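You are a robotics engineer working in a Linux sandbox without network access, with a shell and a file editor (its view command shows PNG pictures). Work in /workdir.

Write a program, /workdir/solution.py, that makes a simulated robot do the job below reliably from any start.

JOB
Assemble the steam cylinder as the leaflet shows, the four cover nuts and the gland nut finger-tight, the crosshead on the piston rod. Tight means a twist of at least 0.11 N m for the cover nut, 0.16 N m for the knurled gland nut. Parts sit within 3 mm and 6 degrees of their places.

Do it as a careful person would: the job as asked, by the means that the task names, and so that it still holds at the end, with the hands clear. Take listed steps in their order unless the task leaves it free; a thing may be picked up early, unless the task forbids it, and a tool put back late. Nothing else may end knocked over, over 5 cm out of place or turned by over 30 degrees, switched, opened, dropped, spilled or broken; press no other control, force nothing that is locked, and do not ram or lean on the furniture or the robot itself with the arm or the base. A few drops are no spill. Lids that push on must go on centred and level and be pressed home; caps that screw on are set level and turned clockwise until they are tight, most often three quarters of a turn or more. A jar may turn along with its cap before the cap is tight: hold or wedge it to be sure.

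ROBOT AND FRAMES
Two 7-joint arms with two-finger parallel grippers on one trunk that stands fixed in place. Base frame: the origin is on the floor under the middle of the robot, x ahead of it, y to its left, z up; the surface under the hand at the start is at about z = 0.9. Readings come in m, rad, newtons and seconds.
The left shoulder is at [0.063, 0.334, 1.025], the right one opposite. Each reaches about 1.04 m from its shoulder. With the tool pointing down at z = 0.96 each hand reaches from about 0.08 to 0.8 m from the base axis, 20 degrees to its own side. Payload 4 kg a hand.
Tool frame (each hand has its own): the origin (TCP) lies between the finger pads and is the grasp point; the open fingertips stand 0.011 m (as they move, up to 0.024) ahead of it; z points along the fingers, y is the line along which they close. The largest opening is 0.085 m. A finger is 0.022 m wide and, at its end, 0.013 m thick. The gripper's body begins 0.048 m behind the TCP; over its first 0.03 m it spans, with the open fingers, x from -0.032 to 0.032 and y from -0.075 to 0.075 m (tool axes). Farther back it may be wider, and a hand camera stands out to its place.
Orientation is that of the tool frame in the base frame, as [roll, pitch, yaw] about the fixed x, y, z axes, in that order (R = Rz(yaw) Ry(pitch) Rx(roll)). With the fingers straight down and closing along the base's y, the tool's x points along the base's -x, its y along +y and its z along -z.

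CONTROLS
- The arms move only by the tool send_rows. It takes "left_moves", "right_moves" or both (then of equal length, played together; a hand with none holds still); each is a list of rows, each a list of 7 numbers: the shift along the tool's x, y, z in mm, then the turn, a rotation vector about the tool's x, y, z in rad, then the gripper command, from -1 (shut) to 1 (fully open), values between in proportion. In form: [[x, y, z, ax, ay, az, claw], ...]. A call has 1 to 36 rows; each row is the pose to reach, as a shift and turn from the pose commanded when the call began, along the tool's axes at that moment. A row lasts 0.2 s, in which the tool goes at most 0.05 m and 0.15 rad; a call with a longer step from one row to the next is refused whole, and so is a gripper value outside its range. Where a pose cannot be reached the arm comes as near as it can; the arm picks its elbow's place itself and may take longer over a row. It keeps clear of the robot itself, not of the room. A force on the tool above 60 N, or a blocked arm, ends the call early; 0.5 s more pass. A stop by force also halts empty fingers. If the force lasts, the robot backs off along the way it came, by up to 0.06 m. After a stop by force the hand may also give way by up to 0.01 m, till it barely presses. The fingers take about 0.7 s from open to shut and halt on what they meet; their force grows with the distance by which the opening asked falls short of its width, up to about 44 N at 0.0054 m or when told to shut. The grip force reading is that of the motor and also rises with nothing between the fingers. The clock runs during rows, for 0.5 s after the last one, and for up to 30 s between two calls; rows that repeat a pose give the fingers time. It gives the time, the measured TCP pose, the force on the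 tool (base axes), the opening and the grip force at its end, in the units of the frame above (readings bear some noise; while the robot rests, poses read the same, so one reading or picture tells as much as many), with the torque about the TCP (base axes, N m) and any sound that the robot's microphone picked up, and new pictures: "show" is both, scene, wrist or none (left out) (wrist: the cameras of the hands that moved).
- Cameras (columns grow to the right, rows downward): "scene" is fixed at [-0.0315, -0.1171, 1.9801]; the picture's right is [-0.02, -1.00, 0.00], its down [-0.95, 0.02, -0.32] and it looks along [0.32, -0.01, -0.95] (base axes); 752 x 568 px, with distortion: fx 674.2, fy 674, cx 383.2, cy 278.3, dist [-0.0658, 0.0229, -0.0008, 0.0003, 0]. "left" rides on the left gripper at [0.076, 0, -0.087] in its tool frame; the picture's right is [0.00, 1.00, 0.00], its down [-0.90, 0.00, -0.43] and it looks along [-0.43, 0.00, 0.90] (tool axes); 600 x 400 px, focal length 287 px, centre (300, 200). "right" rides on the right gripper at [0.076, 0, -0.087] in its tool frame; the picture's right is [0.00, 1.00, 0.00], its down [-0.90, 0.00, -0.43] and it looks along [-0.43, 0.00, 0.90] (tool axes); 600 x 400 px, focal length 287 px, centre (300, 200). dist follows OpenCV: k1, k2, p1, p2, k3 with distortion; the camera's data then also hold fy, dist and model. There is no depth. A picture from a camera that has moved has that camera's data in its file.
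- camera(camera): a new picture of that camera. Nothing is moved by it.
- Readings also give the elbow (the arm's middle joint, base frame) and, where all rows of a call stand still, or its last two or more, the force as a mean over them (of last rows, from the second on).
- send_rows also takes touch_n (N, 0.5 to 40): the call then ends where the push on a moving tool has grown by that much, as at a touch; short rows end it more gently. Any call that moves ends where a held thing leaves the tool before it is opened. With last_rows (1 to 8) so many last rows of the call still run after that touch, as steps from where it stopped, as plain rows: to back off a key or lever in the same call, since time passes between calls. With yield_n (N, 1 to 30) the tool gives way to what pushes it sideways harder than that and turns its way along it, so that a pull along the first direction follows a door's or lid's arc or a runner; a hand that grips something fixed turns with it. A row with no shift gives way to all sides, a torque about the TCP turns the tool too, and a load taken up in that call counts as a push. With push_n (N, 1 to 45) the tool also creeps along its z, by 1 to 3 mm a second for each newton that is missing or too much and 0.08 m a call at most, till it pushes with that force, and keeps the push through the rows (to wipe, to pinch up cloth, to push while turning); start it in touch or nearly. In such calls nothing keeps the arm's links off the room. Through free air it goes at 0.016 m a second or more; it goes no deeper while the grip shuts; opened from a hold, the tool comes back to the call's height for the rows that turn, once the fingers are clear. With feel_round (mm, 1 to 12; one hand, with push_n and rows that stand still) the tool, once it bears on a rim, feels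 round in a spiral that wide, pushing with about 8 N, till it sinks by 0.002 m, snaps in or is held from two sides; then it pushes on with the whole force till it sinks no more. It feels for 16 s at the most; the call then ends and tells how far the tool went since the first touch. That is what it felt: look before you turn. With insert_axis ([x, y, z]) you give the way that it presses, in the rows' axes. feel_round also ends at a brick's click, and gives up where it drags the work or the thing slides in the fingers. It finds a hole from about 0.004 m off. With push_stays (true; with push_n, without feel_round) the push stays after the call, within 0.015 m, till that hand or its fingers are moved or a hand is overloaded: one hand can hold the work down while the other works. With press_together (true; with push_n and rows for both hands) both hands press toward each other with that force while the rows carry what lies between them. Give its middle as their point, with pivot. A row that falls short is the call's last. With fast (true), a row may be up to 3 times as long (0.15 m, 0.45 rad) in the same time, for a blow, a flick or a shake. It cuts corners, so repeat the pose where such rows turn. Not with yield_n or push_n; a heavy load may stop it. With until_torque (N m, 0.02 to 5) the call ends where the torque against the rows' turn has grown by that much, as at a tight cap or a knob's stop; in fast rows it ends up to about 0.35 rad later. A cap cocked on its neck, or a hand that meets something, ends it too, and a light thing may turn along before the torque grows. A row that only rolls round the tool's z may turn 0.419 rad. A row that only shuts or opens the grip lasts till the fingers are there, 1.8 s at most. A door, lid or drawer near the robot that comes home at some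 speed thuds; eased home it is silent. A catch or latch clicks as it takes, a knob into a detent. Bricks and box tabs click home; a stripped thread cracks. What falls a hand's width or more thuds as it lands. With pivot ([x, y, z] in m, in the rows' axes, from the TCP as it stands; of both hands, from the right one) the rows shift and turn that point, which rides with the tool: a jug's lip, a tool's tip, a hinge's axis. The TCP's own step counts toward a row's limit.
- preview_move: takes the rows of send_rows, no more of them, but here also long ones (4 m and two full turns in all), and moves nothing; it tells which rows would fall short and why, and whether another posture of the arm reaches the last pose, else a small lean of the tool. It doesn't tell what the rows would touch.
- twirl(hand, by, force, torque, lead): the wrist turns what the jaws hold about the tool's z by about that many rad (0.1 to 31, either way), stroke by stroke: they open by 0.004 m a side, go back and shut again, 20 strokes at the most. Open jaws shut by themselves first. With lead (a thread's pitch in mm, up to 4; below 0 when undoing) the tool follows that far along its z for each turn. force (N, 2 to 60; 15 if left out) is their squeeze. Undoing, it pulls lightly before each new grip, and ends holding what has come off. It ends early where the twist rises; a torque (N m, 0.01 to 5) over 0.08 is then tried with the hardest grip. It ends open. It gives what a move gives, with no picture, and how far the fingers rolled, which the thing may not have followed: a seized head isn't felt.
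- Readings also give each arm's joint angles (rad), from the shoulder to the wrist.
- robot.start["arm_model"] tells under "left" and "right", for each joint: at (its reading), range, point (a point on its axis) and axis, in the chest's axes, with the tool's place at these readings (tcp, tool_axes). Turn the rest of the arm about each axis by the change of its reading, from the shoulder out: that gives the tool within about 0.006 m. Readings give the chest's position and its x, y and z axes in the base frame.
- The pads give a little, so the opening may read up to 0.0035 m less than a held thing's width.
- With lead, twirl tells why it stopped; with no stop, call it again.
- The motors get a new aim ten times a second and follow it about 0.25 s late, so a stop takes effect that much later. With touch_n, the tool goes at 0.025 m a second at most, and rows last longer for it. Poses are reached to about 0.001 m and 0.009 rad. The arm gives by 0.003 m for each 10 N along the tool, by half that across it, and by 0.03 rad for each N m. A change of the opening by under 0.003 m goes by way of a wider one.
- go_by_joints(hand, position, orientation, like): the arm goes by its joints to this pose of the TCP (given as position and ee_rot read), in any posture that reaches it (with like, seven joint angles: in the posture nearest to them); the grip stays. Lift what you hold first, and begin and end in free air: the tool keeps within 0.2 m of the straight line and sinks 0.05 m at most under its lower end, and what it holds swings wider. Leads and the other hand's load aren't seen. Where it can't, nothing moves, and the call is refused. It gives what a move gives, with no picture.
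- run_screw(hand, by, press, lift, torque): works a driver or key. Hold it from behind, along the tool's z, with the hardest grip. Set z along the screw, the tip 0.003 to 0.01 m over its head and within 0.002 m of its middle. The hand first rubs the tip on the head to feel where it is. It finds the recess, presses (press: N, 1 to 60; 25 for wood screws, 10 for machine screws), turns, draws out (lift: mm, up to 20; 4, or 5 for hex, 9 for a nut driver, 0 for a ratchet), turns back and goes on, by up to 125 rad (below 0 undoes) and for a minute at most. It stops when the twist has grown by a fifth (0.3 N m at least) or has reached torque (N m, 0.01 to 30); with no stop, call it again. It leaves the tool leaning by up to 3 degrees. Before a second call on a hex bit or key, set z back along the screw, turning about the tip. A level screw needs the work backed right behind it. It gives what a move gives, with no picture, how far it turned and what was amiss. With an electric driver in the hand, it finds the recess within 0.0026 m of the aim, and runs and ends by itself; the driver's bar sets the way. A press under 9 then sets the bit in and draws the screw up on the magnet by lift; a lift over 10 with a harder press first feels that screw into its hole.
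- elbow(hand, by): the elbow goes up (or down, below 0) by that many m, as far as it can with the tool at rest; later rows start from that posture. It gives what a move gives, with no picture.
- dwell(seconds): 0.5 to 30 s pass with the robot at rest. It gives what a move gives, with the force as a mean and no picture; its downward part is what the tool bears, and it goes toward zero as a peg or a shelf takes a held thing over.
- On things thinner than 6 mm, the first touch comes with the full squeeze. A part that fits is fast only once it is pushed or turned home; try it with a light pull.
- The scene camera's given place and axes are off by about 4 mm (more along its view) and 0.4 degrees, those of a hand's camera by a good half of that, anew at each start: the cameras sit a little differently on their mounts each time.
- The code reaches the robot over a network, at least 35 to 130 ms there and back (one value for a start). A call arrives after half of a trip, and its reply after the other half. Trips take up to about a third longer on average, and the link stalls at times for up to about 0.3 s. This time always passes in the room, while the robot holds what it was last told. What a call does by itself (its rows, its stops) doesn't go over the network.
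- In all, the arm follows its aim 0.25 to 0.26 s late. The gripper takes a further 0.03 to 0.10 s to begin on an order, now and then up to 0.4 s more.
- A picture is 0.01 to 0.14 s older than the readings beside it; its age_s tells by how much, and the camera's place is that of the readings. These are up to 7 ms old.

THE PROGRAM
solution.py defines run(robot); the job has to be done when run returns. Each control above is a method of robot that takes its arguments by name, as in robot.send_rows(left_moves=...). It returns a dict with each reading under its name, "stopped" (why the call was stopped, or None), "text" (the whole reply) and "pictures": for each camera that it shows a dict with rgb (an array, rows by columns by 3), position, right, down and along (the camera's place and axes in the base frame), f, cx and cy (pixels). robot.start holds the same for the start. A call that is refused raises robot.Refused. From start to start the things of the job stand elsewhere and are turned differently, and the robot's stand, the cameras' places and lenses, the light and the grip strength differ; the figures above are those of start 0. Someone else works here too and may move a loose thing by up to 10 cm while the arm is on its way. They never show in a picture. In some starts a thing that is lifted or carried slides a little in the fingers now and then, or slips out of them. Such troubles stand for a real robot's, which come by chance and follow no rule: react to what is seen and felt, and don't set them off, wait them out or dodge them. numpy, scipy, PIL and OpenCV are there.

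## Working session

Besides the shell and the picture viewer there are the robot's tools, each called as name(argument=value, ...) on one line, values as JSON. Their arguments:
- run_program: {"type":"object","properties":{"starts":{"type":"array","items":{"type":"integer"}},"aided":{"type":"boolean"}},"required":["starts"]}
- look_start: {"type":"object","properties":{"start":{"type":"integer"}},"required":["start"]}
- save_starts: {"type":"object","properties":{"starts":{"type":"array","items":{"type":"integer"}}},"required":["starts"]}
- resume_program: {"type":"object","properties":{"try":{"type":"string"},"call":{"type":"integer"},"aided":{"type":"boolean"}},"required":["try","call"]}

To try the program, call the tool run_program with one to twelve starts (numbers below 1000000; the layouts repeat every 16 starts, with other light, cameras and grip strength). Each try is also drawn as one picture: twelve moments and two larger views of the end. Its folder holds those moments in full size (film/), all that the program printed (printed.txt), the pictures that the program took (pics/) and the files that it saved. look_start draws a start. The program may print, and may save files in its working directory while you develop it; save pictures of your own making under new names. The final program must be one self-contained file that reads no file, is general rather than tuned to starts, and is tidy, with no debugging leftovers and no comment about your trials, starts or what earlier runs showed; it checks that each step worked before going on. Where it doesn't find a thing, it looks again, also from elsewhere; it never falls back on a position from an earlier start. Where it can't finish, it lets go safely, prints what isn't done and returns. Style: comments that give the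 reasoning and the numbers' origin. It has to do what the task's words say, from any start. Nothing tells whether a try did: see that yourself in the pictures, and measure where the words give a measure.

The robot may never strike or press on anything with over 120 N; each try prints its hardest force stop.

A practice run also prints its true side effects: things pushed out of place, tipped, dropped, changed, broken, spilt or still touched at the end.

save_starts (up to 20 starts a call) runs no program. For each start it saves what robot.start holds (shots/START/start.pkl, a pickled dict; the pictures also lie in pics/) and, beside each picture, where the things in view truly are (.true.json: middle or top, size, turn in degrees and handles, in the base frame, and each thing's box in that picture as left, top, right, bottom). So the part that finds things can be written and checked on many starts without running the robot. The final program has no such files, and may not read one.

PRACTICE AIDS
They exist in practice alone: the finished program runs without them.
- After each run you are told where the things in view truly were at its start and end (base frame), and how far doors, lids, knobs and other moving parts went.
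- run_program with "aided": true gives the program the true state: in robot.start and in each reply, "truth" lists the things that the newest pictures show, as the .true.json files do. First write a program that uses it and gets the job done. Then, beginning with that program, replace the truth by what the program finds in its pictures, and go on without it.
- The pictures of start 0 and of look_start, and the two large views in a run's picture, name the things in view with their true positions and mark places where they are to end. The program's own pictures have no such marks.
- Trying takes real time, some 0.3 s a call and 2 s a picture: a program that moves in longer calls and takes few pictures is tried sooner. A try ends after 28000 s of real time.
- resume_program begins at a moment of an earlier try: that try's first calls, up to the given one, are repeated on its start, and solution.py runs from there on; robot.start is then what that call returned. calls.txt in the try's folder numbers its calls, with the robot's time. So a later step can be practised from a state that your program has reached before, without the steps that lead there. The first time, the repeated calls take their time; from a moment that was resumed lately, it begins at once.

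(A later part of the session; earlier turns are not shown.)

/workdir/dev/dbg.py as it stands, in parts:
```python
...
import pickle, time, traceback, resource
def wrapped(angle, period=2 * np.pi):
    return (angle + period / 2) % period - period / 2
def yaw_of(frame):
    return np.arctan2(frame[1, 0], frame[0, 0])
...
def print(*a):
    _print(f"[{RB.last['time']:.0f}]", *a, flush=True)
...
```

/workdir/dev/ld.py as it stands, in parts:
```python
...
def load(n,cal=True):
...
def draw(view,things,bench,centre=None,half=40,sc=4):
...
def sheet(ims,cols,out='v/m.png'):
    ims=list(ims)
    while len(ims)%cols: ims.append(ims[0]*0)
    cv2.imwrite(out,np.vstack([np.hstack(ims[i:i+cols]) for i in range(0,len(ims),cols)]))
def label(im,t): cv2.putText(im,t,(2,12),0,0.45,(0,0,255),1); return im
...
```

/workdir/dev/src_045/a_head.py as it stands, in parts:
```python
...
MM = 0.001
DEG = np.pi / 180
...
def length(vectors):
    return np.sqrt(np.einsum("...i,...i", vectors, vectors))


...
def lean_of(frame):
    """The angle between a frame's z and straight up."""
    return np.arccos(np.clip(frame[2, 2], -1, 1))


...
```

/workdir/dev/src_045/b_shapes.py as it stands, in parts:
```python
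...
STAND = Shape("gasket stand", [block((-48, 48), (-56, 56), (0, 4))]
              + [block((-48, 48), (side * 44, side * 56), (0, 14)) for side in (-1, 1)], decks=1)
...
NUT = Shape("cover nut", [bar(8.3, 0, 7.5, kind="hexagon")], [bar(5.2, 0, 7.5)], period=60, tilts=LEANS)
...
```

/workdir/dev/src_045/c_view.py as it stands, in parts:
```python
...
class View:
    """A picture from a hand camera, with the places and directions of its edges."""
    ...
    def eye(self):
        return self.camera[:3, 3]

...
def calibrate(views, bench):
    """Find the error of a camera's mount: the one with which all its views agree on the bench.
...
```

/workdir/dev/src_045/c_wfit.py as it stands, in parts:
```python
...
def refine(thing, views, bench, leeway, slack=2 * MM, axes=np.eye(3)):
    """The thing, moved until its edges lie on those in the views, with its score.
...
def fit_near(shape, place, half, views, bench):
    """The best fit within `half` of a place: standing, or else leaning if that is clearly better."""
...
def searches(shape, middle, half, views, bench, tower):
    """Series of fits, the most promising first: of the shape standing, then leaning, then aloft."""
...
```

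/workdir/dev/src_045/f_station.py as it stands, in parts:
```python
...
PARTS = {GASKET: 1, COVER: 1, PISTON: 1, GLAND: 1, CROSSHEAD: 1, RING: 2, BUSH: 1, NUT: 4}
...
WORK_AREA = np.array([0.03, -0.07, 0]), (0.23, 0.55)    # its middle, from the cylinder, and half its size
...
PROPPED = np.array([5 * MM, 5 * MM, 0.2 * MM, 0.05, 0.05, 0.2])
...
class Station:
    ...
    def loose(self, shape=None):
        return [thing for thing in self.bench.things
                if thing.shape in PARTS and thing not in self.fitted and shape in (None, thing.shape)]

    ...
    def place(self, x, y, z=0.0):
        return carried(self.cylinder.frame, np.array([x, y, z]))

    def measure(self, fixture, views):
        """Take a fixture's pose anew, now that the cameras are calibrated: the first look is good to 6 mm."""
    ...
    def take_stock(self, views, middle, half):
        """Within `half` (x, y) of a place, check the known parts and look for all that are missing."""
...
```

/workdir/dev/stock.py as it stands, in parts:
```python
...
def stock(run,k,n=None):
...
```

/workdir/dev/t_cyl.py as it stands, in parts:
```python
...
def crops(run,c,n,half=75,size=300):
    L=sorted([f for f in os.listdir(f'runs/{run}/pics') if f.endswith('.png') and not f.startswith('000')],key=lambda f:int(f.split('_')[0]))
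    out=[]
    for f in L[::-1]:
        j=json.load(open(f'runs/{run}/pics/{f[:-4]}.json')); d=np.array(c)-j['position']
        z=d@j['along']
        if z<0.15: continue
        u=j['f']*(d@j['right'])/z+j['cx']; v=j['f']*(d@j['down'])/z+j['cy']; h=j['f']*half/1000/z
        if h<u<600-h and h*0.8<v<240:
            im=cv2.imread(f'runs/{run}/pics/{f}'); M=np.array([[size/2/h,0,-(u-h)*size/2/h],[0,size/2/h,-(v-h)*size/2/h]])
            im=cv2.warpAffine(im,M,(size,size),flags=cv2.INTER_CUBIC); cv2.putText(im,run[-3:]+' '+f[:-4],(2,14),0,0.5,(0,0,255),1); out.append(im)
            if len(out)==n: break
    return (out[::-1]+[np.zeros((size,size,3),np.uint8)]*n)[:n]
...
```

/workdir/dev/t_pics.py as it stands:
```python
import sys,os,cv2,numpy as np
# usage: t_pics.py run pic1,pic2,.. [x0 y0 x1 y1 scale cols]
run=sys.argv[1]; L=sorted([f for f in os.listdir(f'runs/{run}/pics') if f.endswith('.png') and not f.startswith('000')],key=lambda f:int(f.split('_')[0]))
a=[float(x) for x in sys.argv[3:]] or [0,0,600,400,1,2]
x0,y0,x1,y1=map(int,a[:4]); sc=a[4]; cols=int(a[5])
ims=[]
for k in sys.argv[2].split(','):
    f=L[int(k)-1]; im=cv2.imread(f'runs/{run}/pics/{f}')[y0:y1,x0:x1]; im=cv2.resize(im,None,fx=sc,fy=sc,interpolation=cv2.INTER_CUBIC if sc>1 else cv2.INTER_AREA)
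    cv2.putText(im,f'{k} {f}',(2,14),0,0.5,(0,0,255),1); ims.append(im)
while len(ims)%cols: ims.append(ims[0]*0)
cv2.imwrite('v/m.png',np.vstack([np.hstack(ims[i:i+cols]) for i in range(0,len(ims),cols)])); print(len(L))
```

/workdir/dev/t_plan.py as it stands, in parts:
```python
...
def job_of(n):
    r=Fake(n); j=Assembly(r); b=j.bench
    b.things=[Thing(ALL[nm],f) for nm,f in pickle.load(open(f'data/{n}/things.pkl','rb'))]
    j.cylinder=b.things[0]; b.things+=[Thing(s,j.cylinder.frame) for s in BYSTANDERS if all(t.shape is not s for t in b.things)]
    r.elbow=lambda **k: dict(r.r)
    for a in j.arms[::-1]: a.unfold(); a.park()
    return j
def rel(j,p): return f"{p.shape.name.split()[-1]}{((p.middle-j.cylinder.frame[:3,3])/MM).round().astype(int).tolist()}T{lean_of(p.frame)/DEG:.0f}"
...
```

View /workdir/v/m.png

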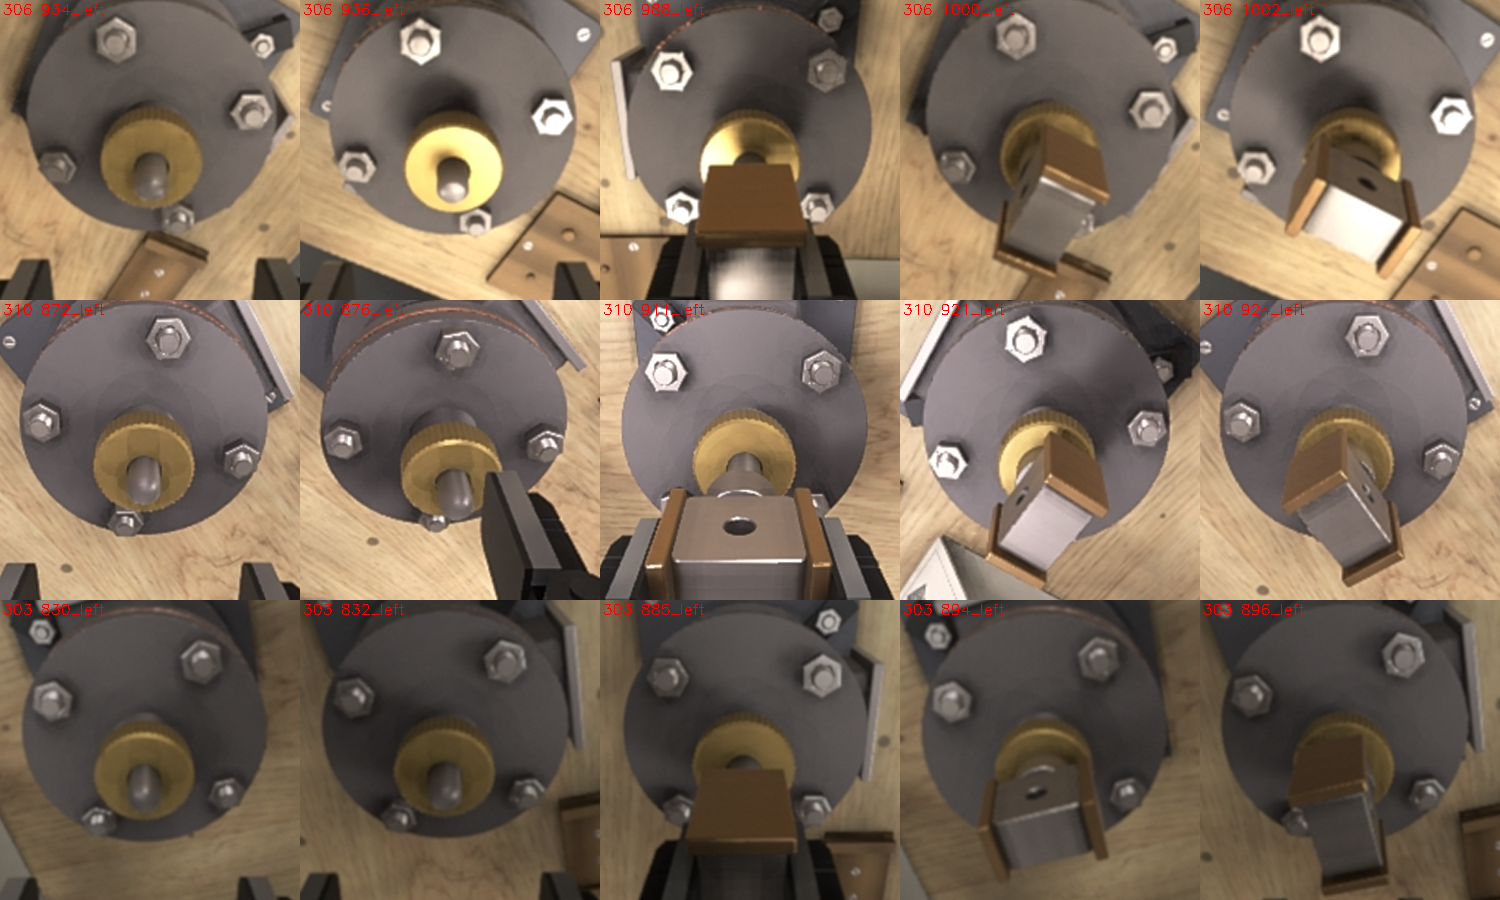

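```bash
cd /workdir && python3 - <<'EOF'
import os,json,numpy as np
for run,c in (('045_start306',(0.356,0.23)),):
    L=sorted([f for f in os.listdir(f'runs/{run}/pics') if f.endswith('.json') and not f.startswith('000')],key=lambda f:int(f.split('_')[0]))
    for k,f in enumerate(L):
        j=json.load(open(f'runs/{run}/pics/{f}')); p=np.array(j['position']); a=np.array(j['along'])
        g=p+a*(0.9-p[2])/a[2]
        if k>45 and k<112: print(k+1,f[:-5],((g[:2]-c)*1000).round().astype(int),int(p[2]*1000),end=' | ')
EOF
```

```text
47 420_left [-124  -64] 1028 | 48 426_left [-124  -57] 1012 | 49 429_left [-80  20] 1154 | 50 533_left [-42 -83] 1203 | 51 536_left [-24 244] 1202 | 52 540_left [120 279] 1202 | 53 543_left [ 1 33] 1203 | 54 546_left [-7 -5] 1203 | 55 548_left [130 -55] 1218 | 56 551_left [  1 -47] 1188 | 57 554_left [ -87 -188] 1184 | 58 561_right [ -65 -251] 1183 | 59 564_right [ -74 -505] 1183 | 60 566_right [-100 -453] 1201 | 61 572_right [-131 -402] 1194 | 62 574_right [ -98 -262] 1179 | 63 579_left [ -9 -28] 1202 | 64 582_left [  2 293] 1204 | 65 586_left [148 316] 1200 | 66 588_left [28 71] 1202 | 67 591_left [35 22] 1204 | 68 593_left [181 -16] 1217 | 69 595_left [55 -3] 1189 | 70 597_left [ -46 -146] 1185 | 71 605_right [ -27 -200] 1182 | 72 608_right [ -26 -454] 1182 | 73 611_right [ -45 -413] 1238 | 74 613_right [ -90 -372] 1195 | 75 615_right [ -77 -222] 1178 | 76 622_left [ -86 -137] 1204 | 77 626_left [-51 179] 1204 | 78 630_left [ 92 236] 1202 | 79 633_left [-26  -9] 1200 | 80 636_left [-44 -27] 1203 | 81 638_left [ 77 -86] 1216 | 82 640_left [-56 -78] 1188 | 83 642_left [-144 -225] 1184 | 84 649_right [-109 -304] 1182 | 85 652_right [-125 -554] 1182 | 86 656_right [-151 -491] 1198 | 87 661_right [-168 -428] 1194 | 88 664_right [-123 -303] 1179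 | 89 672_left [ 13 -89] 1109 | 90 674_left [  8 -65] 1057 | 91 686_left [116  89] 1083 | 92 688_left [131 111] 1027 | 93 692_left [135 116] 1012 | 94 695_left [ -7 -49] 1154 | 95 804_left [ -60 -434] 1081 | 96 806_left [ -38 -447] 1022 | 97 811_left [ -33 -449] 1011 | 98 815_left [-61 -18] 1193 | 99 831_left [-155   -6] 1083 | 100 833_left [-133  -22] 1026 | 101 837_left [-127  -25] 1011 | 102 840_left [-61  -4] 1194 | 103 853_left [ -42 -375] 1082 | 104 856_left [ -22 -393] 1026 | 105 860_left [ -16 -399] 1012 | 106 864_left [-58 -19] 1194 | 107 880_left [-117 -406] 1084 | 108 882_left [ -91 -417] 1027 | 109 886_left [ -85 -421] 1012 | 110 890_left [ 32 -57] 1192 | 111 934_left [-59 109] 1233 | 112 936_left [-109  -64] 1233 | 
```

```bash
cd /workdir && python3 dev/t_pics.py 045_start306 89,90,91,92,93,55,52,81,78 0 0 600 400 0.85 3
```

```text
127
```

View /workdir/v/m.png

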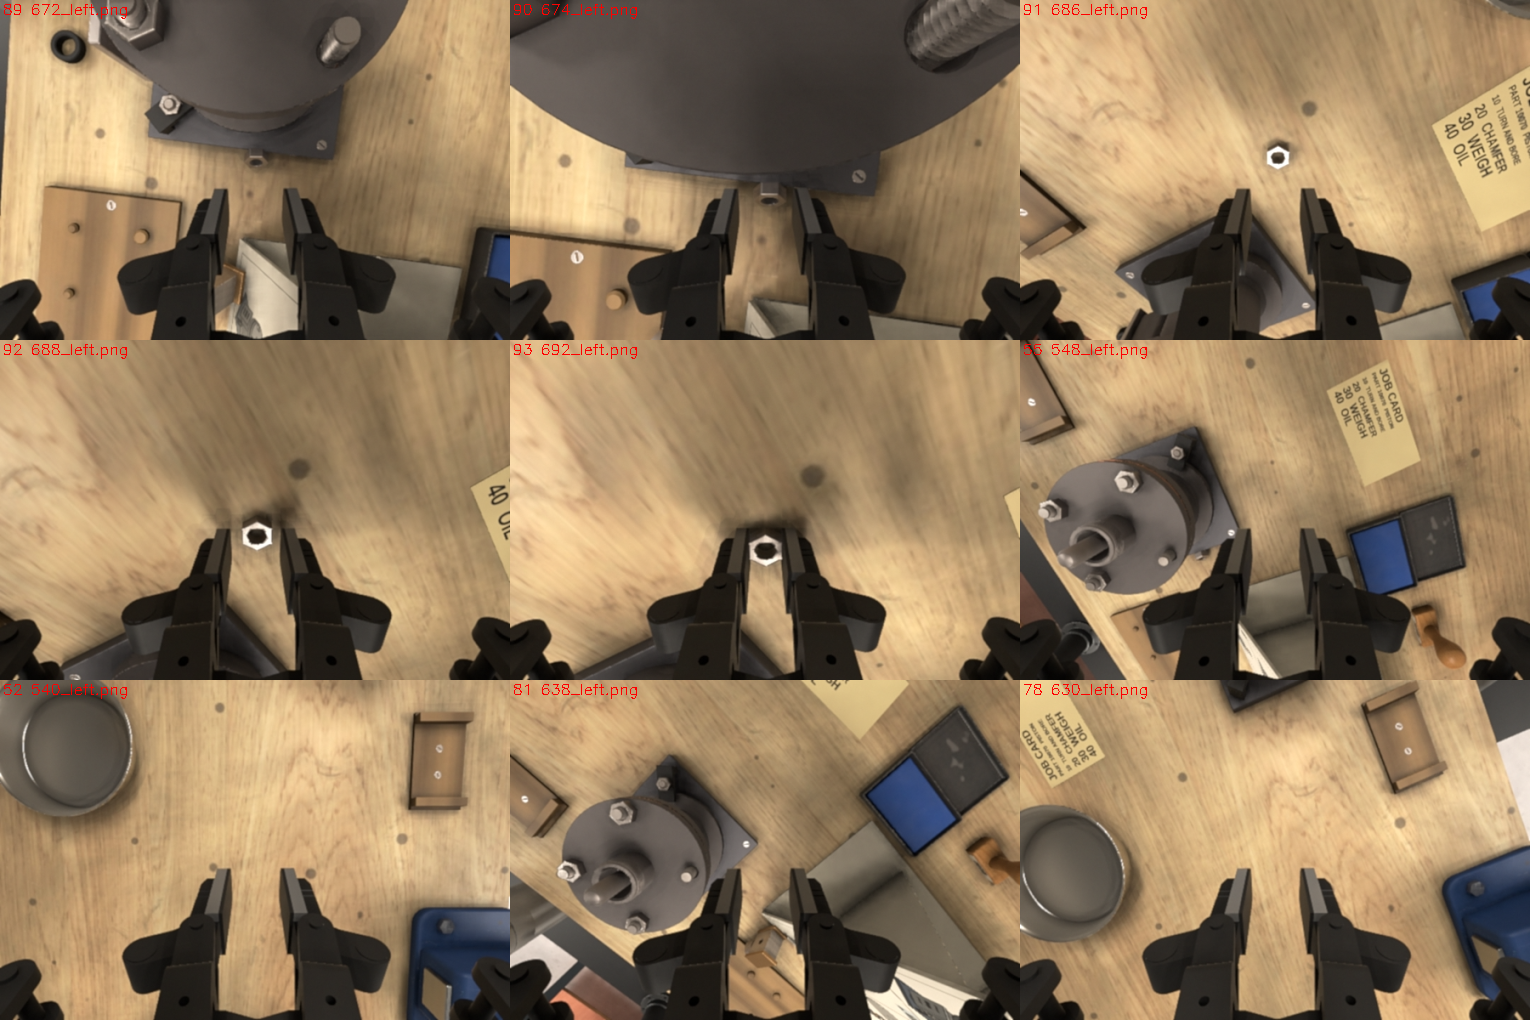

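```bash
cd /workdir && cat dev/t_replay.py; cat runs/045_start306/pics/022_left.json | head -c 600; echo; cat dev/t_all.py | head -30; ls dev/*.py | tr '\n' ' '
```

```text
exec(open('/workdir/dev/stock.py').read())
import resource
for run in sys.argv[1:]:
    seenk=set(); run,_,only=run.partition(':')
    for k in ([int(x) for x in only.split(',')] if only else dumps(run)):
        j,V,args=stock(run,k); b=j.bench; T=truths(V)
        key=(len(V)>6,tuple(sorted(tuple(np.round(np.array(t['centre'])/.01)) for t in T)))
        if key in seenk: continue
        seenk.add(key)
        def match(p,t): return SH[t['name']] is p.shape and length(p.middle-t['centre'])<(.005 if p.shape.reach<.05 else .015)
        for p in j.loose():
            p.score=.65
            if length((p.middle-args[0])[:2])<.005 or ((np.abs(p.middle-args[0])[:2]<args[1]).all() and not any(match(p,t) for t in T) and length((p.middle-j.cylinder.middle)[:2])<.12): b.things.remove(p)
        old=j.loose(); t0=time.process_time(); j.take_stock(V,*args)
        new=[p for p in j.loose() if p not in old]; gone=[p for p in old if p not in j.loose()]
        def tr(p):
            m=[t for t in T if match(p,t)]; return f" ok(T{m[0]['tilt']} {length(p.middle-m[0]['centre'])/MM:.1f})" if m else ' GHOST'
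        print(run[4:],k,len(V),f'{time.process_time()-t0:.0f}s','|'.join(f'{rel(j,p)} {p.score:.2f}'+tr(p) for p in new),
              *(['gone',[rel(j,p)+('!' if any(match(p,t) for t in T) else '') for p in gone]] if gone else []),
              *['UNSEEN %s%s T%d'%(t['name'],((t['centre']-j.cylinder.frame[:3,3])/MM).round().astype(int).tolist(),t['tilt']) for t in T if not any(match(p,t) for p in b.things)],flush=True)
print('MB',resource.getrusage(0).ru_maxrss//1024)
{"position": [0.1685, 0.1455, 1.2025], "right": [-0.002, 1.0, -0.0], "down": [0.9073, 0.0018, 0.4204], "along": [0.4204, 0.0008, -0.9074], "f": 286.9, "cx": 300.0, "cy": 200.0, "age_s": 0.073}
exec(open('/workdir/dev/ld.py').read())
import resource
for n in map(int,sys.argv[1:]):
    V,C,T,lens=load(n); b=station(n,C,False); W=tour(V); t=time.time(); out=f'{n:2}'
    for sh,cnt in((GASKET,1),(COVER,1),(PISTON,1),(GLAND,1),(CROSSHEAD,1),(RING,3),(NUT,4)):
        big=sh.reach>.05
        F=find(sh,cnt,C+([.03,.17,0] if big else [.02,-.16,0]),(.23,.33) if big else (.22,.42),W,b)
        out+=' |'+('MISS' if len(F)<cnt else '')
        for f in F:
            d=min((length(f.middle-t['centre']),t['tilt'],t['yaw']) for t in T if SH.get(t['name']) is f.shape)
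            out+=f' {f.score:.2f}'+('BAD' if d[0]>.003 or abs(lean_of(f.frame)/DEG-d[1])>6 or (f.shape.period and not d[1] and abs(wrapped(yaw_of(f.frame)-d[2]*DEG,f.shape.period))>(1.2 if big else 5)*DEG) else '')
    print(out,round(time.time()-t),resource.getrusage(0).ru_maxrss//1024)
    # single close views
    R={}
    for th in list(b.things[6:]):
        for v in V:
            if v.tag.startswith('close') and length(np.array(eval(v.tag[v.tag.index('['):]))-th.middle)<.005:
                r=refine(th,[v],b,RESTING if lean_of(th.frame)<.02 else LEANING)
                b.things.remove(th)
                p=b.ground((th.middle+[0,2.2*th.shape.reach,0])[None])[0]; e=fit_near(th.shape,p,.012,[v],b)
                b.things.append(th)
                R.setdefault(th.shape.name,[]).append((r.score,e.score,length((r.middle-th.middle)[:2])*1000))
    pickle.dump(R,open(f'/tmp/R{n}.pkl','wb')); pickle.dump([(t.shape.name,t.frame) for t in b.things],open(f'data/{n}/things.pkl','wb'))
dev/cal.py dev/clean.py dev/collect.py dev/crops.py dev/dbg.py dev/e1.py dev/e2.py dev/e3.py dev/e4.py dev/e5.py dev/e6.py dev/e7.py dev/e8.py dev/ed.py dev/fake.py dev/ld.py dev/lg.py dev/lib0.py dev/lib1.py dev/lib2.py dev/meas.py dev/mont.py dev/p.py dev/sol_030.py dev/sol_045.py dev/stock.py dev/t_all.py dev/t_big.py dev/t_cal.py dev/t_cal2.py dev/t_cant.py dev/t_col.py dev/t_col2.py dev/t_crop.py dev/t_cyl.py dev/t_dim.py dev/t_drag.py dev/t_end.py dev/t_grasp.py dev/t_grasp2.py dev/t_hand.py dev/t_inhand.py dev/t_leaf.py dev/t_leaf2.py dev/t_list.py dev/t_or.py dev/t_pics.py dev/t_plan.py dev/t_rand.py dev/t_replay.py dev/t_roll.py dev/t_small.py dev/t_why.py dev/x1.py dev/x2.py dev/x3.py dev/x4.py dev/x5.py dev/x6.py 
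```

```bash
cd /workdir && cat > dev/t_spot.py <<'EOF'
import sys,os,cv2,json,numpy as np
# usage: t_spot.py run x y z k0 k1 : crops round a place in pictures k0..k1
run=sys.argv[1]; c=np.array([*map(float,sys.argv[2:5])]); k0,k1=map(int,sys.argv[5:7]); size=150
L=sorted([f for f in os.listdir(f'runs/{run}/pics') if f.endswith('.png') and not f.startswith('000')],key=lambda f:int(f.split('_')[0]))
out=[]
for k,f in enumerate(L,1):
    if not k0<=k<=k1: continue
    j=json.load(open(f'runs/{run}/pics/{f[:-4]}.json')); d=c-j['position']; z=d@j['along']
    if z<0.05: continue
    u=j['f']*(d@j['right'])/z+j['cx']; v=j['f']*(d@j['down'])/z+j['cy']; h=j['f']*0.03/z
    if 0<u<600 and 0<v<400:
        im=cv2.imread(f'runs/{run}/pics/{f}'); M=np.array([[size/2/h,0,-(u-h)*size/2/h],[0,size/2/h,-(v-h)*size/2/h]])
        im=cv2.warpAffine(im,M,(size,size),flags=cv2.INTER_CUBIC); cv2.putText(im,f'{k} {z:.2f}',(2,14),0,0.5,(0,0,255),1); out.append(im)
cols=10
while len(out)%cols: out.append(out[0]*0)
cv2.imwrite('v/m.png',np.vstack([np.hstack(out[i:i+cols]) for i in range(0,len(out),cols)]))
EOF
python3 dev/t_spot.py 045_start306 0.369 0.149 0.909 1 90
```

```text
(no output)
```

View /workdir/v/m.png

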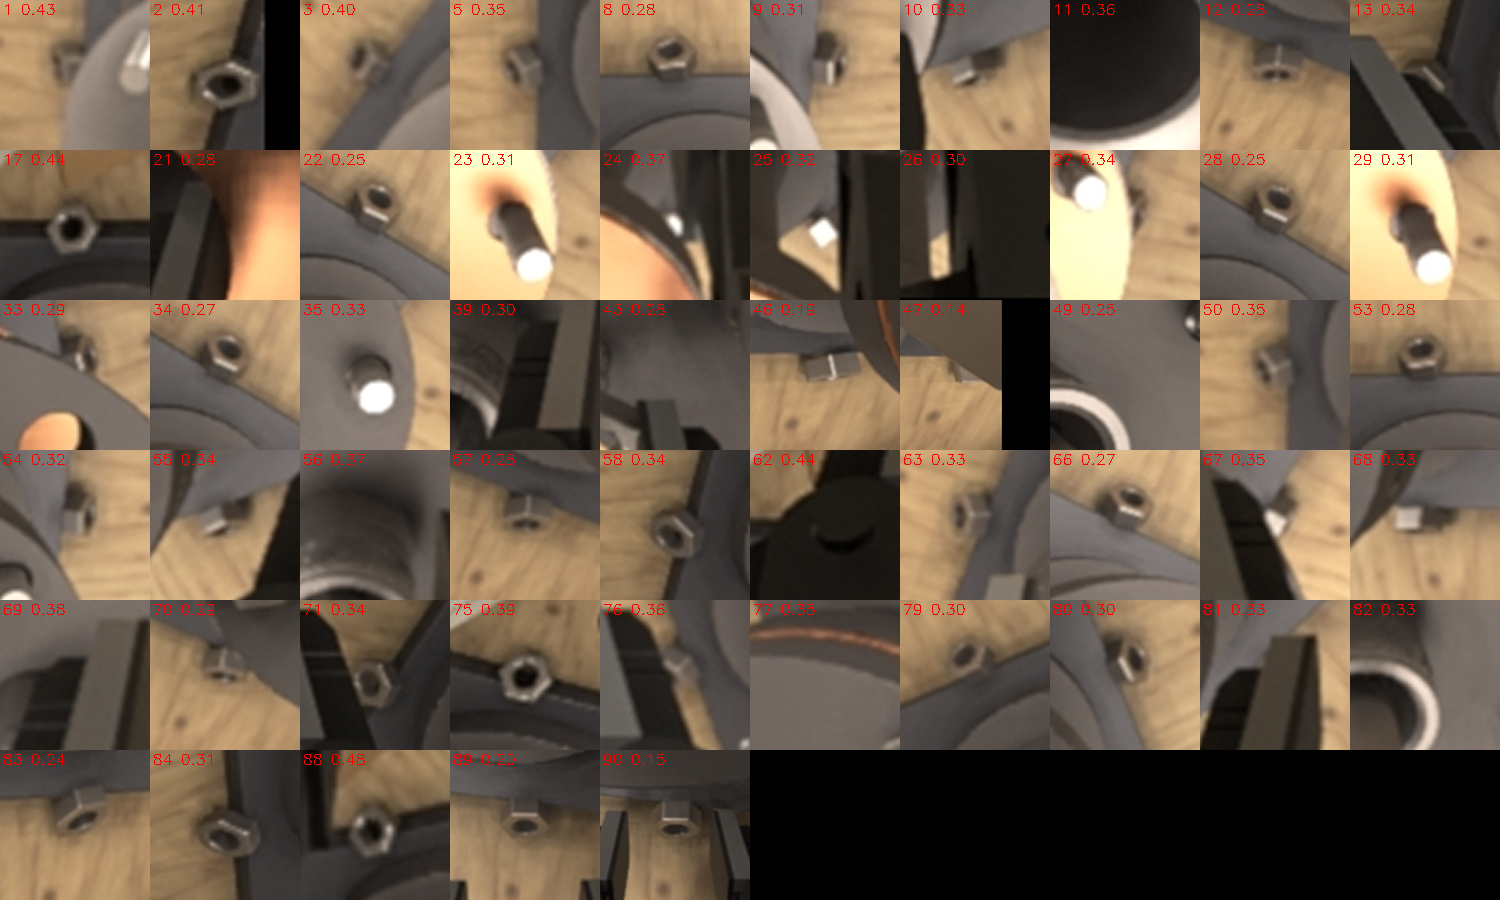

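```bash
cd /workdir && cat dev/stock.py dev/ld.py dev/t_why.py; cat dev/par.sh
```

```text
exec(open('/workdir/dev/t_plan.py').read().split("\nif __name__")[0])
def stock(run,k,n=None):
    d=pickle.load(open(f'/workdir/runs/{run}/stock{k}.pkl','rb'))
    n=int(run.split('start')[1])%16
    j=job_of(n); names=dict(ALL); names.update({s.name:s for s in BYSTANDERS})
    j.bench.things[:]=[Thing(names[nm],f) for nm,f,_ in d['things']]; j.fitted=[t for t,x in zip(j.bench.things,d['things']) if x[2]]
    j.cylinder=j.bench.things[0] if j.bench.things[0].shape is CYLINDER else [t for t in j.bench.things if t.shape is CYLINDER][0]
    for a in j.arms: a.lens.mount,a.lens.error=d['lens'][a.side]
    V=[]
    for raw,side,op,pic,truth in d['views']:
        raw=dict(raw,rgb=cv2.imdecode(raw['rgb'],1)); v=View(raw,(j.left if side=='left' else j.right).lens,op); v.rgb,v.truth,v.n=raw['rgb'],truth,pic; V.append(v)
    return j,V,d['args']
import json
def survey_views(run,j):
    L=sorted([f for f in os.listdir(f'runs/{run}/pics') if f.endswith('.png') and not f.startswith('000')],key=lambda f:int(f.split('_')[0]))
    V=[]
    for f in L[2:15]:
        d=json.load(open(f'runs/{run}/pics/{f[:-4]}.json')); d=d.get('camera',d); d['rgb']=cv2.imread(f'runs/{run}/pics/{f}')[:,:,::-1].copy()
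        v=View(d,(j.left if 'left' in f else j.right).lens,.0853); v.rgb=d['rgb']; V.append(v)
    return V
def truths(V):
    return list({(t['name'],tuple(t['centre'])):t for v in V for t in v.truth if t['name'] in SH}.values())
def dumps(run): return sorted(int(f[5:-4]) for f in os.listdir('runs/'+run) if f.startswith('stock'))
import pickle,time,sys,os
os.environ.setdefault('OMP_NUM_THREADS','1'); os.environ.setdefault('OPENBLAS_NUM_THREADS','1')
for f in sorted(os.listdir('/workdir/src')):
    if f.endswith('.py'): exec(compile(open('/workdir/src/'+f).read(),f,'exec'))
cv2.setNumThreads(1)
np.set_printoptions(precision=4,suppress=True,linewidth=200)
def load(n,cal=True):
    S=pickle.load(open(f'/workdir/data/{n}/shots.pkl','rb')); C,T=pickle.load(open(f'/workdir/data/{n}/truth.pkl','rb'))
    lens={p['side']:Lens(p,p['tool']) for p in S[:2]}
    if cal:
        for s,e in pickle.load(open(f'/workdir/data/{n}/cal.pkl','rb')).items(): lens[s].error=e
    V=[]
    for p in S:
        v=View(p,lens[p['side']],p['w']); v.side,v.tag,v.rgb=p['side'],p['tag'],p['rgb']; V.append(v)
    return V,C,T,lens
def tour(V,side=None): return [v for v in V if not v.tag.startswith('close') and side in(None,v.side)]
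SH={'piston with rod':PISTON,'copper gasket':GASKET,'back cover':COVER,'neck bush':BUSH,'packing ring':RING,'crosshead':CROSSHEAD,'cover nut':NUT,'knurled gland nut':GLAND}
def draw(view,things,bench,centre=None,half=40,sc=4):
    im=view.rgb[:,:,::-1].copy()
    if centre is not None:
        c=view.project(centre).round(); im=cv2.getRectSubPix(im,(2*half+1,2*half+1),tuple(map(float,c))); o=c-half
    else: o=np.zeros(2)
    im=cv2.resize(im,None,fx=sc,fy=sc,interpolation=cv2.INTER_CUBIC)
    for t in things:
        pts=t.shape.outline(within(t.frame,view.eye))[0]; pts=carried(t.frame,pts); pts=pts[view.shows(pts)]
        for u in (view.project(pts)-o+0.5)*sc-0.5: cv2.circle(im,tuple((u*16).astype(int)),14,(0,255,0),-1,cv2.LINE_AA,4)
    return im
def sheet(ims,cols,out='v/m.png'):
    ims=list(ims)
    while len(ims)%cols: ims.append(ims[0]*0)
    cv2.imwrite(out,np.vstack([np.hstack(ims[i:i+cols]) for i in range(0,len(ims),cols)]))
def label(im,t): cv2.putText(im,t,(2,12),0,0.45,(0,0,255),1); return im
def station(n,C,big=True):
    b=Bench(); F=pickle.load(open(f'/workdir/data/{n}/big.pkl','rb')); del F[3]
    b.things=[Thing(s,f) for s,f in zip((CYLINDER,LEAFLET,BOARD,COVER,GASKET,PISTON),F)][:6 if big else 3]+[Thing(s,F[0]) for s in BYSTANDERS]
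    return b
exec(open('/workdir/dev/ld.py').read())
sys.path.insert(0,'dev'); from fake import Fake
ALL={s.name:s for s in(CYLINDER,LEAFLET,BOARD,*BYSTANDERS,STAND,GASKET,PISTON,COVER,NUT,BUSH,RING,GLAND,CROSSHEAD)}
np.set_printoptions(precision=0,suppress=True)
def setup(n):
    r=Fake(n); b=Bench(); L,R=Arm(r,'left',b),Arm(r,'right',b)
    b.things=[Thing(ALL[nm],f) for nm,f in pickle.load(open(f'data/{n}/things.pkl','rb'))]
    return b,L,R,b.things[0].frame
if __name__=='__main__':
  for n,at in ((11,(32,-71)),(13,(63,-81)),(13,(35,67))):
    b,L,R,C=setup(n); p=min(b.things[5:],key=lambda p:length((p.middle-C[:3,3])[:2]/MM-at))
    b.things=b.things[:5]+[p]; print('==',n,at,p.shape.name,[t.shape.name for t in b.things[:5]],L.limits)
    res=[]
    for arm in (L,R):
        for g in attitudes(arm,p):
            cloud=hand_points(g.pinch.opening,g.pinch.width)
            best=None
            for v in variants(g):
                pts=carried(v.tool,cloud[:,:3]); d=b.distance(pts,[p])-cloud[:,3]; k=d.argmin()
                if best is None or d[k]>best[0]: best=(d[k],arm.side,round(180-lean_of(g.tool)/DEG),(g.tool[:3,2]*100),(g.tool[:3,0]*100),cloud[k,:3]/MM,(pts[k]-C[:3,3])/MM,round(v.cost))
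            res.append(best)
    res.sort(key=lambda r:-r[0]); print(len(res),sum(r[1]=='right' for r in res))
    for side in('left','right'):
        for r in [r for r in res if r[1]==side][:4]: print('%.1f'%(r[0]/MM),*r[1:])
#!/bin/bash
# usage: par.sh script [args] : runs layouts 0-7 and 8-15 side by side
python3 $1 0 1 2 3 4 5 6 7 > /tmp/a.txt 2>&1 & python3 $1 8 9 10 11 12 13 14 15 > /tmp/b.txt 2>&1; wait; cat /tmp/a.txt /tmp/b.txt
```

```bash
cd /workdir && python3 - <<'EOF'
s=open('dev/ld.py').read()
if 'def wrapped' not in s:
    s=s.replace("cv2.setNumThreads(1)\n","cv2.setNumThreads(1)\ndef wrapped(angle, period=2 * np.pi): return (angle + period / 2) % period - period / 2\ndef yaw_of(frame): return np.arctan2(frame[1, 0], frame[0, 0])\n")
    open('dev/ld.py','w').write(s)
EOF
sed -n 1,22p dev/t_plan.py
cat > dev/rawrun.py <<'EOF'
exec(open('/workdir/dev/stock.py').read())
def raw_views(run,j,ks,op=.0853):
    L=sorted([f for f in os.listdir(f'runs/{run}/pics') if f.endswith('.png') and not f.startswith('000')],key=lambda f:int(f.split('_')[0]))
    V=[]
    for k in ks:
        f=L[k-1]; d=json.load(open(f'runs/{run}/pics/{f[:-4]}.json')); d['rgb']=cv2.imread(f'runs/{run}/pics/{f}')[:,:,::-1].copy()
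        side='left' if 'left' in f else 'right'
        v=View(d,getattr(j,side).lens,op if side=='left' else .0853); v.rgb,v.side,v.n=d['rgb'],side,k; V.append(v)
    return V
def raw_job(run,first=5):
    j=job_of(int(run.split('start')[1])%16)
    j.bench.things[:]=[t for t in j.bench.things if t.shape not in PARTS and t.shape is not STAND]
    for a in j.arms: a.lens.error=np.eye(4)
    V=raw_views(run,j,range(first,first+13))
    for side in('left','right'): assert calibrate([v for v in V if v.side==side],j.bench)
    j.measure(j.cylinder,[v for v in V if v.side=='left'])
    return j,V
EOF
cat > /tmp/t1.py <<'EOF'
exec(open('/workdir/dev/rawrun.py').read())
np.set_printoptions(precision=1,suppress=True)
j,V=raw_job('045_start306'); b=j.bench; print([v.side[0] for v in V], j.cylinder.frame[:3,3]/MM)
P=np.array([0.369,0.149,0.9])
j.take_stock(V, j.place(*WORK_AREA[0]), WORK_AREA[1])
print([(rel(j,p),round(float(p.score),2)) for p in j.loose()])
b.things[:]=[t for t in b.things if length(t.middle-P)>.02]
t=fit_near(NUT,P,.004,V,b); print(rel(j,t),t.score,lean_of(t.frame)/DEG)
for s in searches(NUT,j.place(*WORK_AREA[0]), WORK_AREA[1],V,b,None):
    print([(rel(j,p),round(float(p.score),2)) for p in itertools.islice(s,12)])
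EOF
python3 /tmp/t1.py
```

```text
# plan coverage: each part of each layout, grasp + route from park, + set-down plan
exec(open('/workdir/dev/t_why.py').read().split("if __name__")[0])
def job_of(n):
    r=Fake(n); j=Assembly(r); b=j.bench
    b.things=[Thing(ALL[nm],f) for nm,f in pickle.load(open(f'data/{n}/things.pkl','rb'))]
    j.cylinder=b.things[0]; b.things+=[Thing(s,j.cylinder.frame) for s in BYSTANDERS if all(t.shape is not s for t in b.things)]
    r.elbow=lambda **k: dict(r.r)
    for a in j.arms[::-1]: a.unfold(); a.park()
    return j
def rel(j,p): return f"{p.shape.name.split()[-1]}{((p.middle-j.cylinder.frame[:3,3])/MM).round().astype(int).tolist()}T{lean_of(p.frame)/DEG:.0f}"
def fake_take(j,part,g):
    arm=j.use(g.arm); arm.opening=g.pinch.opening
    if not arm.travel(backed(g.tool,HOVER)): return False
    arm.opening=g.pinch.width; arm.grip(g.pinch.width)
    arm.held=Thing(part.shape,np.linalg.inv(g.tool)@part.frame); arm.pinch,arm.held_width,arm.source=g.pinch,arm.width,part; j.bench.things.remove(part); return True
def move(j,part,out,force=False):
    for k in range(4):
        g=best_grasp([j.left],part,j.bench,only_square=True)
        if g and g.cost<=7.5 and not force: return part,g
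        force=False
        g=best_grasp(j.arms,part,j.bench)
        if g is None or (g.cost>18 and part.shape.reach<.02):
['l', 'l', 'l', 'l', 'l', 'l', 'l', 'l', 'r', 'r', 'r', 'r', 'r'] [355.9 229.  900.2]
[('gasket[-95, 180, 15]T0', 0.78), ('cover[116, 364, 22]T0', 0.61), ('piston[133, 109, 72]T0', 0.66), ('nut[-104, -410, 7]T0', 0.73), ('crosshead[-18, -181, 25]T58', 0.57), ('ring[-34, -380, 3]T0', 0.82), ('bush[-51, -435, 4]T0', 0.76), ('ring[-146, -11, 3]T0', 0.74), ('nut[-149, -92, 4]T0', 0.71), ('nut[-151, -503, 4]T0', 0.68), ('nut[-91, -313, 11]T0', 0.65)]
nut[13, -81, 9]T62 0.41831591711387955 62.205925237808486
[('nut[256, 19, 8]T50', 0.34), ('nut[155, 398, 7]T28', 0.26), ('nut[13, -81, 8]T64', 0.39), ('nut[257, 19, 7]T51', 0.33), ('nut[-74, -113, 5]T19', 0.26), ('nut[-131, 219, 7]T0', 0.21), ('nut[259, 44, 4]T0', 0.21), ('nut[-77, -611, 4]T84', 0.21), ('nut[147, 326, 8]T19', 0.29), ('nut[-72, -324, 11]T0', 0.24), ('nut[-59, 273, 4]T0', 0.18), ('nut[171, 304, 4]T0', 0.21)]
[('nut[13, -81, 8]T62', 0.4), ('nut[-131, 219, 7]T0', 0.21), ('nut[260, 19, 4]T0', 0.31), ('nut[156, 399, 6]T25', 0.27), ('nut[-77, -611, 5]T84', 0.22), ('nut[83, 406, 10]T28', 0.31), ('nut[-73, -156, 11]T0', 0.24), ('nut[-131, 146, 7]T0', 0.26), ('nut[250, 28, 4]T0', 0.28), ('nut[52, 314, 4]T0', 0.17), ('nut[-1, -198, 7]T35', 0.24), ('nut[-14, -611, 9]T69', 0.19)]
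```

```bash
cd /workdir && cat > /tmp/t1.py <<'EOF'
exec(open('/workdir/dev/rawrun.py').read())
np.set_printoptions(precision=1,suppress=True)
j,V=raw_job('045_start306'); b=j.bench
P=np.array([0.369,0.149,0.9])
t=fit_near(NUT,P,.004,V,b); print(rel(j,t),t.score)
ims=[]
for k in (5,8,9,12,22,34,46,53,57,58,75,80,83,84,89,90):
    v=raw_views('045_start306',j,[k],.026 if k>45 else .085)[0]; r=refine(t,[v],b,PROPPED)
    ims.append(label(cv2.resize(draw(v,[r],b,t.middle,int(.02*v.focal/length(v.eye-t.middle)),8),(300,300)),f'{k} {length(v.eye-t.middle):.2f} {r.score:.2f}'))
sheet(ims,4)
EOF
python3 /tmp/t1.py
```

```text
nut[13, -81, 9]T62 0.41831591711387955
```

View /workdir/v/m.png

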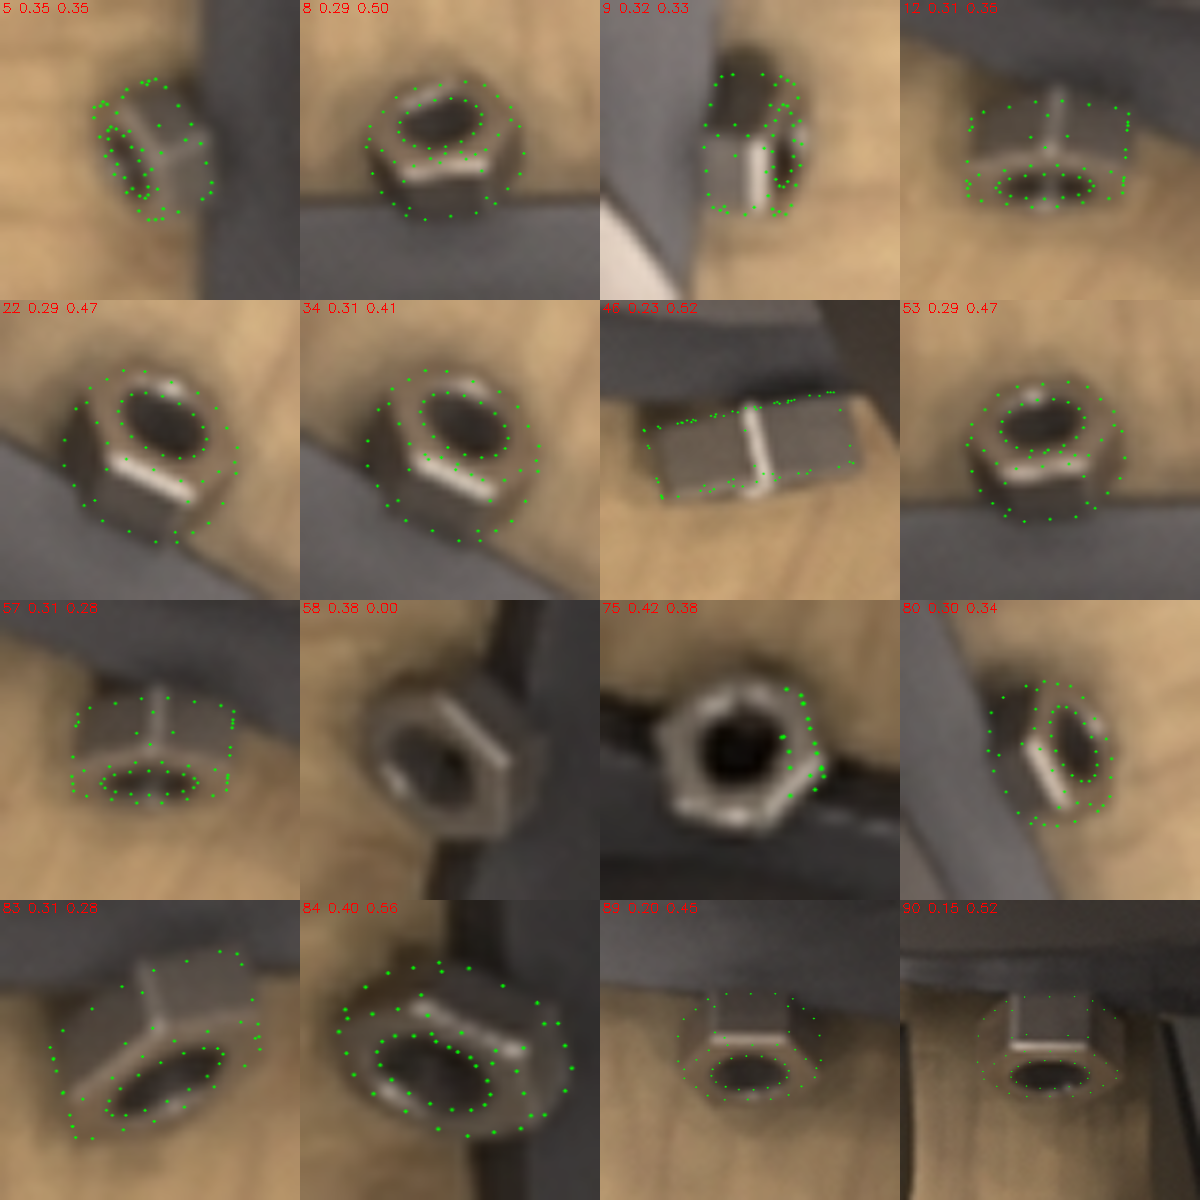

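```bash
cd /workdir && ls -d runs/0[2-4]* | wc -l; cat runs/0[2-4]*/printed.txt | grep -a "trying again\|giving up" | sed 's/^\[[0-9]*\] //; s/row [0-9]*/row N/; s/[0-9]* mm/N mm/; s/; the commanded.*//; s/Not done.*//' | cut -c1-120 | sort | uniq -c | sort -rn | head -60; for r in runs/0[2-4]*; do n=$(grep -ac "^\(\[[0-9]*\] \)\?done: gasket" $r/printed.txt); echo ${r:5:3} $n; done | awk '{a[$1]+=$2} END {for (k in a) printf "%s:%s ", k, a[k]; print ""}' | tr ' ' '\n' | sort | tr '\n' ' '
```

```text
105
     37 trying again: the cover nut lies where the fingers cannot get at it
     28 trying again: the cover nut has slipped out of the fingers
     20 trying again: the fingers shut to N mm on the gasket
     16 trying again: there is no clear way for the right arm
     14 trying again: the left arm was stopped on its way: stopped in row N (left hand): the held thing left the tool
     13 trying again: the back cover has slipped out of the fingers
     13 trying again: the back cover does not sit in its place
     12 trying again: the fingers could not get round the cover nut
      9 trying again: the packing ring has slipped out of the fingers
      9 trying again: the gland nut has slipped out of the fingers
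      8 trying again: the neck bush lies where the fingers cannot get at it
      8 trying again: the hand met something on its way to the crosshead
      8 trying again: the crosshead has slipped out of the fingers
      7 trying again: the crosshead lies where the fingers cannot get at it
      6 trying again: the crosshead is not where it was
      6 trying again: the cover nut is not where it was
      5 trying again: the piston has slipped out of the fingers
      5 trying again: the gasket has slipped out of the fingers
      5 trying again: injected drop
      4 trying again: the piston does not sit in its place
      4 trying again: the neck bush has slipped out of the fingers
      4 trying again: the fingers shut to N mm on the cover nut
      4 giving up: no piston is to be seen. 
      3 trying again: the packing ring is not where it was
      3 trying again: the hand met something on its way to the cover nut
      3 trying again: the gland nut is not where it was
      3 giving up: the cover nut does not sit in its place. 
      3 giving up: a cover nut turns without coming tight. 
      2 trying again: the piston sticks N mm above its place
      2 trying again: the neck bush is not where it was
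      2 trying again: the fingers shut to N mm on the packing ring
      2 trying again: the cover nut would not come to lie where it can be taken
      2 giving up: there is no clear way for the right arm. 
      2 giving up: the packing stands N mm out of the stuffing box. 
      1 trying again: the right arm was stopped on its way: stopped in row N (right hand): the held thing left the tool
      1 trying again: the piston would not come to lie where it can be taken
      1 trying again: the neck bush sticks N mm above its place
      1 trying again: the neck bush has shifted or tipped in the fingers
      1 trying again: the left arm was stopped on its way: stopped in row N (left hand): the arm was blocked (upper arm on somet
      1 trying again: the hand met something on its way to the back cover
      1 trying again: the fingers shut to N mm on the neck bush
      1 trying again: the fingers could not get round the back cover
      1 trying again: the crosshead has shifted or tipped in the fingers
      1 trying again: the cover nut has shifted or tipped in the fingers
      1 trying again: the back cover is not where it was
      1 giving up: the neck bush lies where the fingers cannot get at it. 
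      1 giving up: the leaflet does not look as it should. 
      1 giving up: the fingers could not get round the cover nut. 
      1 giving up: the cover nut lies where the fingers cannot get at it. 
      1 giving up: the back cover has slipped out of the fingers. 
 020:9 021:12 022:0 023:0 024:0 025:0 026:0 027:0 028:0 029:0 030:8 031:0 032:0 033:0 034:0 035:0 036:12 037:0 038:0 039:0 040:0 041:0 042:1 043:0 044:4 045:12 
```

```bash
cd /workdir && grep -al "the gasket has slipped\|shut to .* on the gasket" runs/*/printed.txt | while read f; do echo "$f: $(grep -a 'gasket' $f | sed 's/trying again: //' | cut -c1-70 | uniq -c | head -5 | tr '\n' ';' | tr -s ' ')"; done | cut -c1-330; echo; grep -al "piston has slipped\|no piston is" runs/*/printed.txt | while read f; do echo "$f: $(grep -a 'piston' $f | sed 's/trying again: //' | cut -c1-60 | head -4 | tr '\n' ';' | tr -s ' ')"; done | cut -c1-260
```

```text
runs/023_start13/printed.txt:  1 [115] the gasket has slipped out of the fingers; 1 [181] done gasket;
runs/027_start200/printed.txt:  1 [152] the gasket has slipped out of the fingers; 1 [232] RECOVERED gasket 139; 1 [246] the fingers shut to 0 mm on the gasket; 1 [291] the fingers shut to 0 mm on the gasket; 1 [328] the fingers shut to 0 mm on the gasket;
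runs/027_start201/printed.txt:  1 [146] the gasket has slipped out of the fingers; 1 [161] looking over the whole bench for a gasket; 1 [257] looking over the whole bench for a gasket; 1 [363] looking over the whole bench for a gasket; 1 [476] FAILED gasket no gasket is to be seen pic 61;
runs/027_start202/printed.txt:  1 [122] the gasket has slipped out of the fingers; 1 [167] the fingers shut to 0 mm on the gasket; 1 [202] the fingers shut to 0 mm on the gasket; 1 [239] the fingers shut to 0 mm on the gasket; 1 [271] the fingers shut to 0 mm on the gasket;
runs/027_start203/printed.txt:  1 [146] the gasket has slipped out of the fingers; 1 [229] the fingers shut to 0 mm on the gasket; 1 [272] the fingers shut to 0 mm on the gasket; 1 [488] the fingers shut to 0 mm on the gasket; 1 [525] the fingers shut to 0 mm on the gasket;

runs/021_start12/printed.txt: [198] the piston does not sit in its place;[215] looking over the whole bench for a piston;[279] looking over the whole bench for a piston;[373] looking over the whole bench for a piston;
runs/021_start5/printed.txt: [212] looking over the whole bench for a piston;[275] looking over the whole bench for a piston;[430] looking over the whole bench for a piston;[491] looking over the whole bench for a piston;
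runs/021_start6/printed.txt: [197] the piston does not sit in its place;[215] looking over the whole bench for a piston;[285] looking over the whole bench for a piston;[382] looking over the whole bench for a piston;
runs/021_start9/printed.txt: [217] the piston does not sit in its place;[236] looking over the whole bench for a piston;[307] looking over the whole bench for a piston;[413] looking over the whole bench for a piston;
runs/027_start200/printed.txt: [559] the piston has slipped out of the fingers;[579] looking over the whole bench for a piston;[666] looking over the whole bench for a piston;[771] looking over the whole bench for a piston;
runs/027_start201/printed.txt: [536] the piston has slipped out of the fingers;[632] RECOVERED piston 156;[650] the piston has slipped out of the fingers;[664] looking over the whole bench for a piston;
runs/027_start202/printed.txt: [698] the piston has slipped out of the fingers;[844] RECOVERED piston 199;[862] the piston has slipped out of the fingers;[937] looking over the whole bench for a piston;
runs/027_start203/printed.txt: [658] RECOVERED piston 25;[658] looking over the whole bench for a piston;[726] looking over the whole bench for a piston;[780] looking over the whole bench for a piston;
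```

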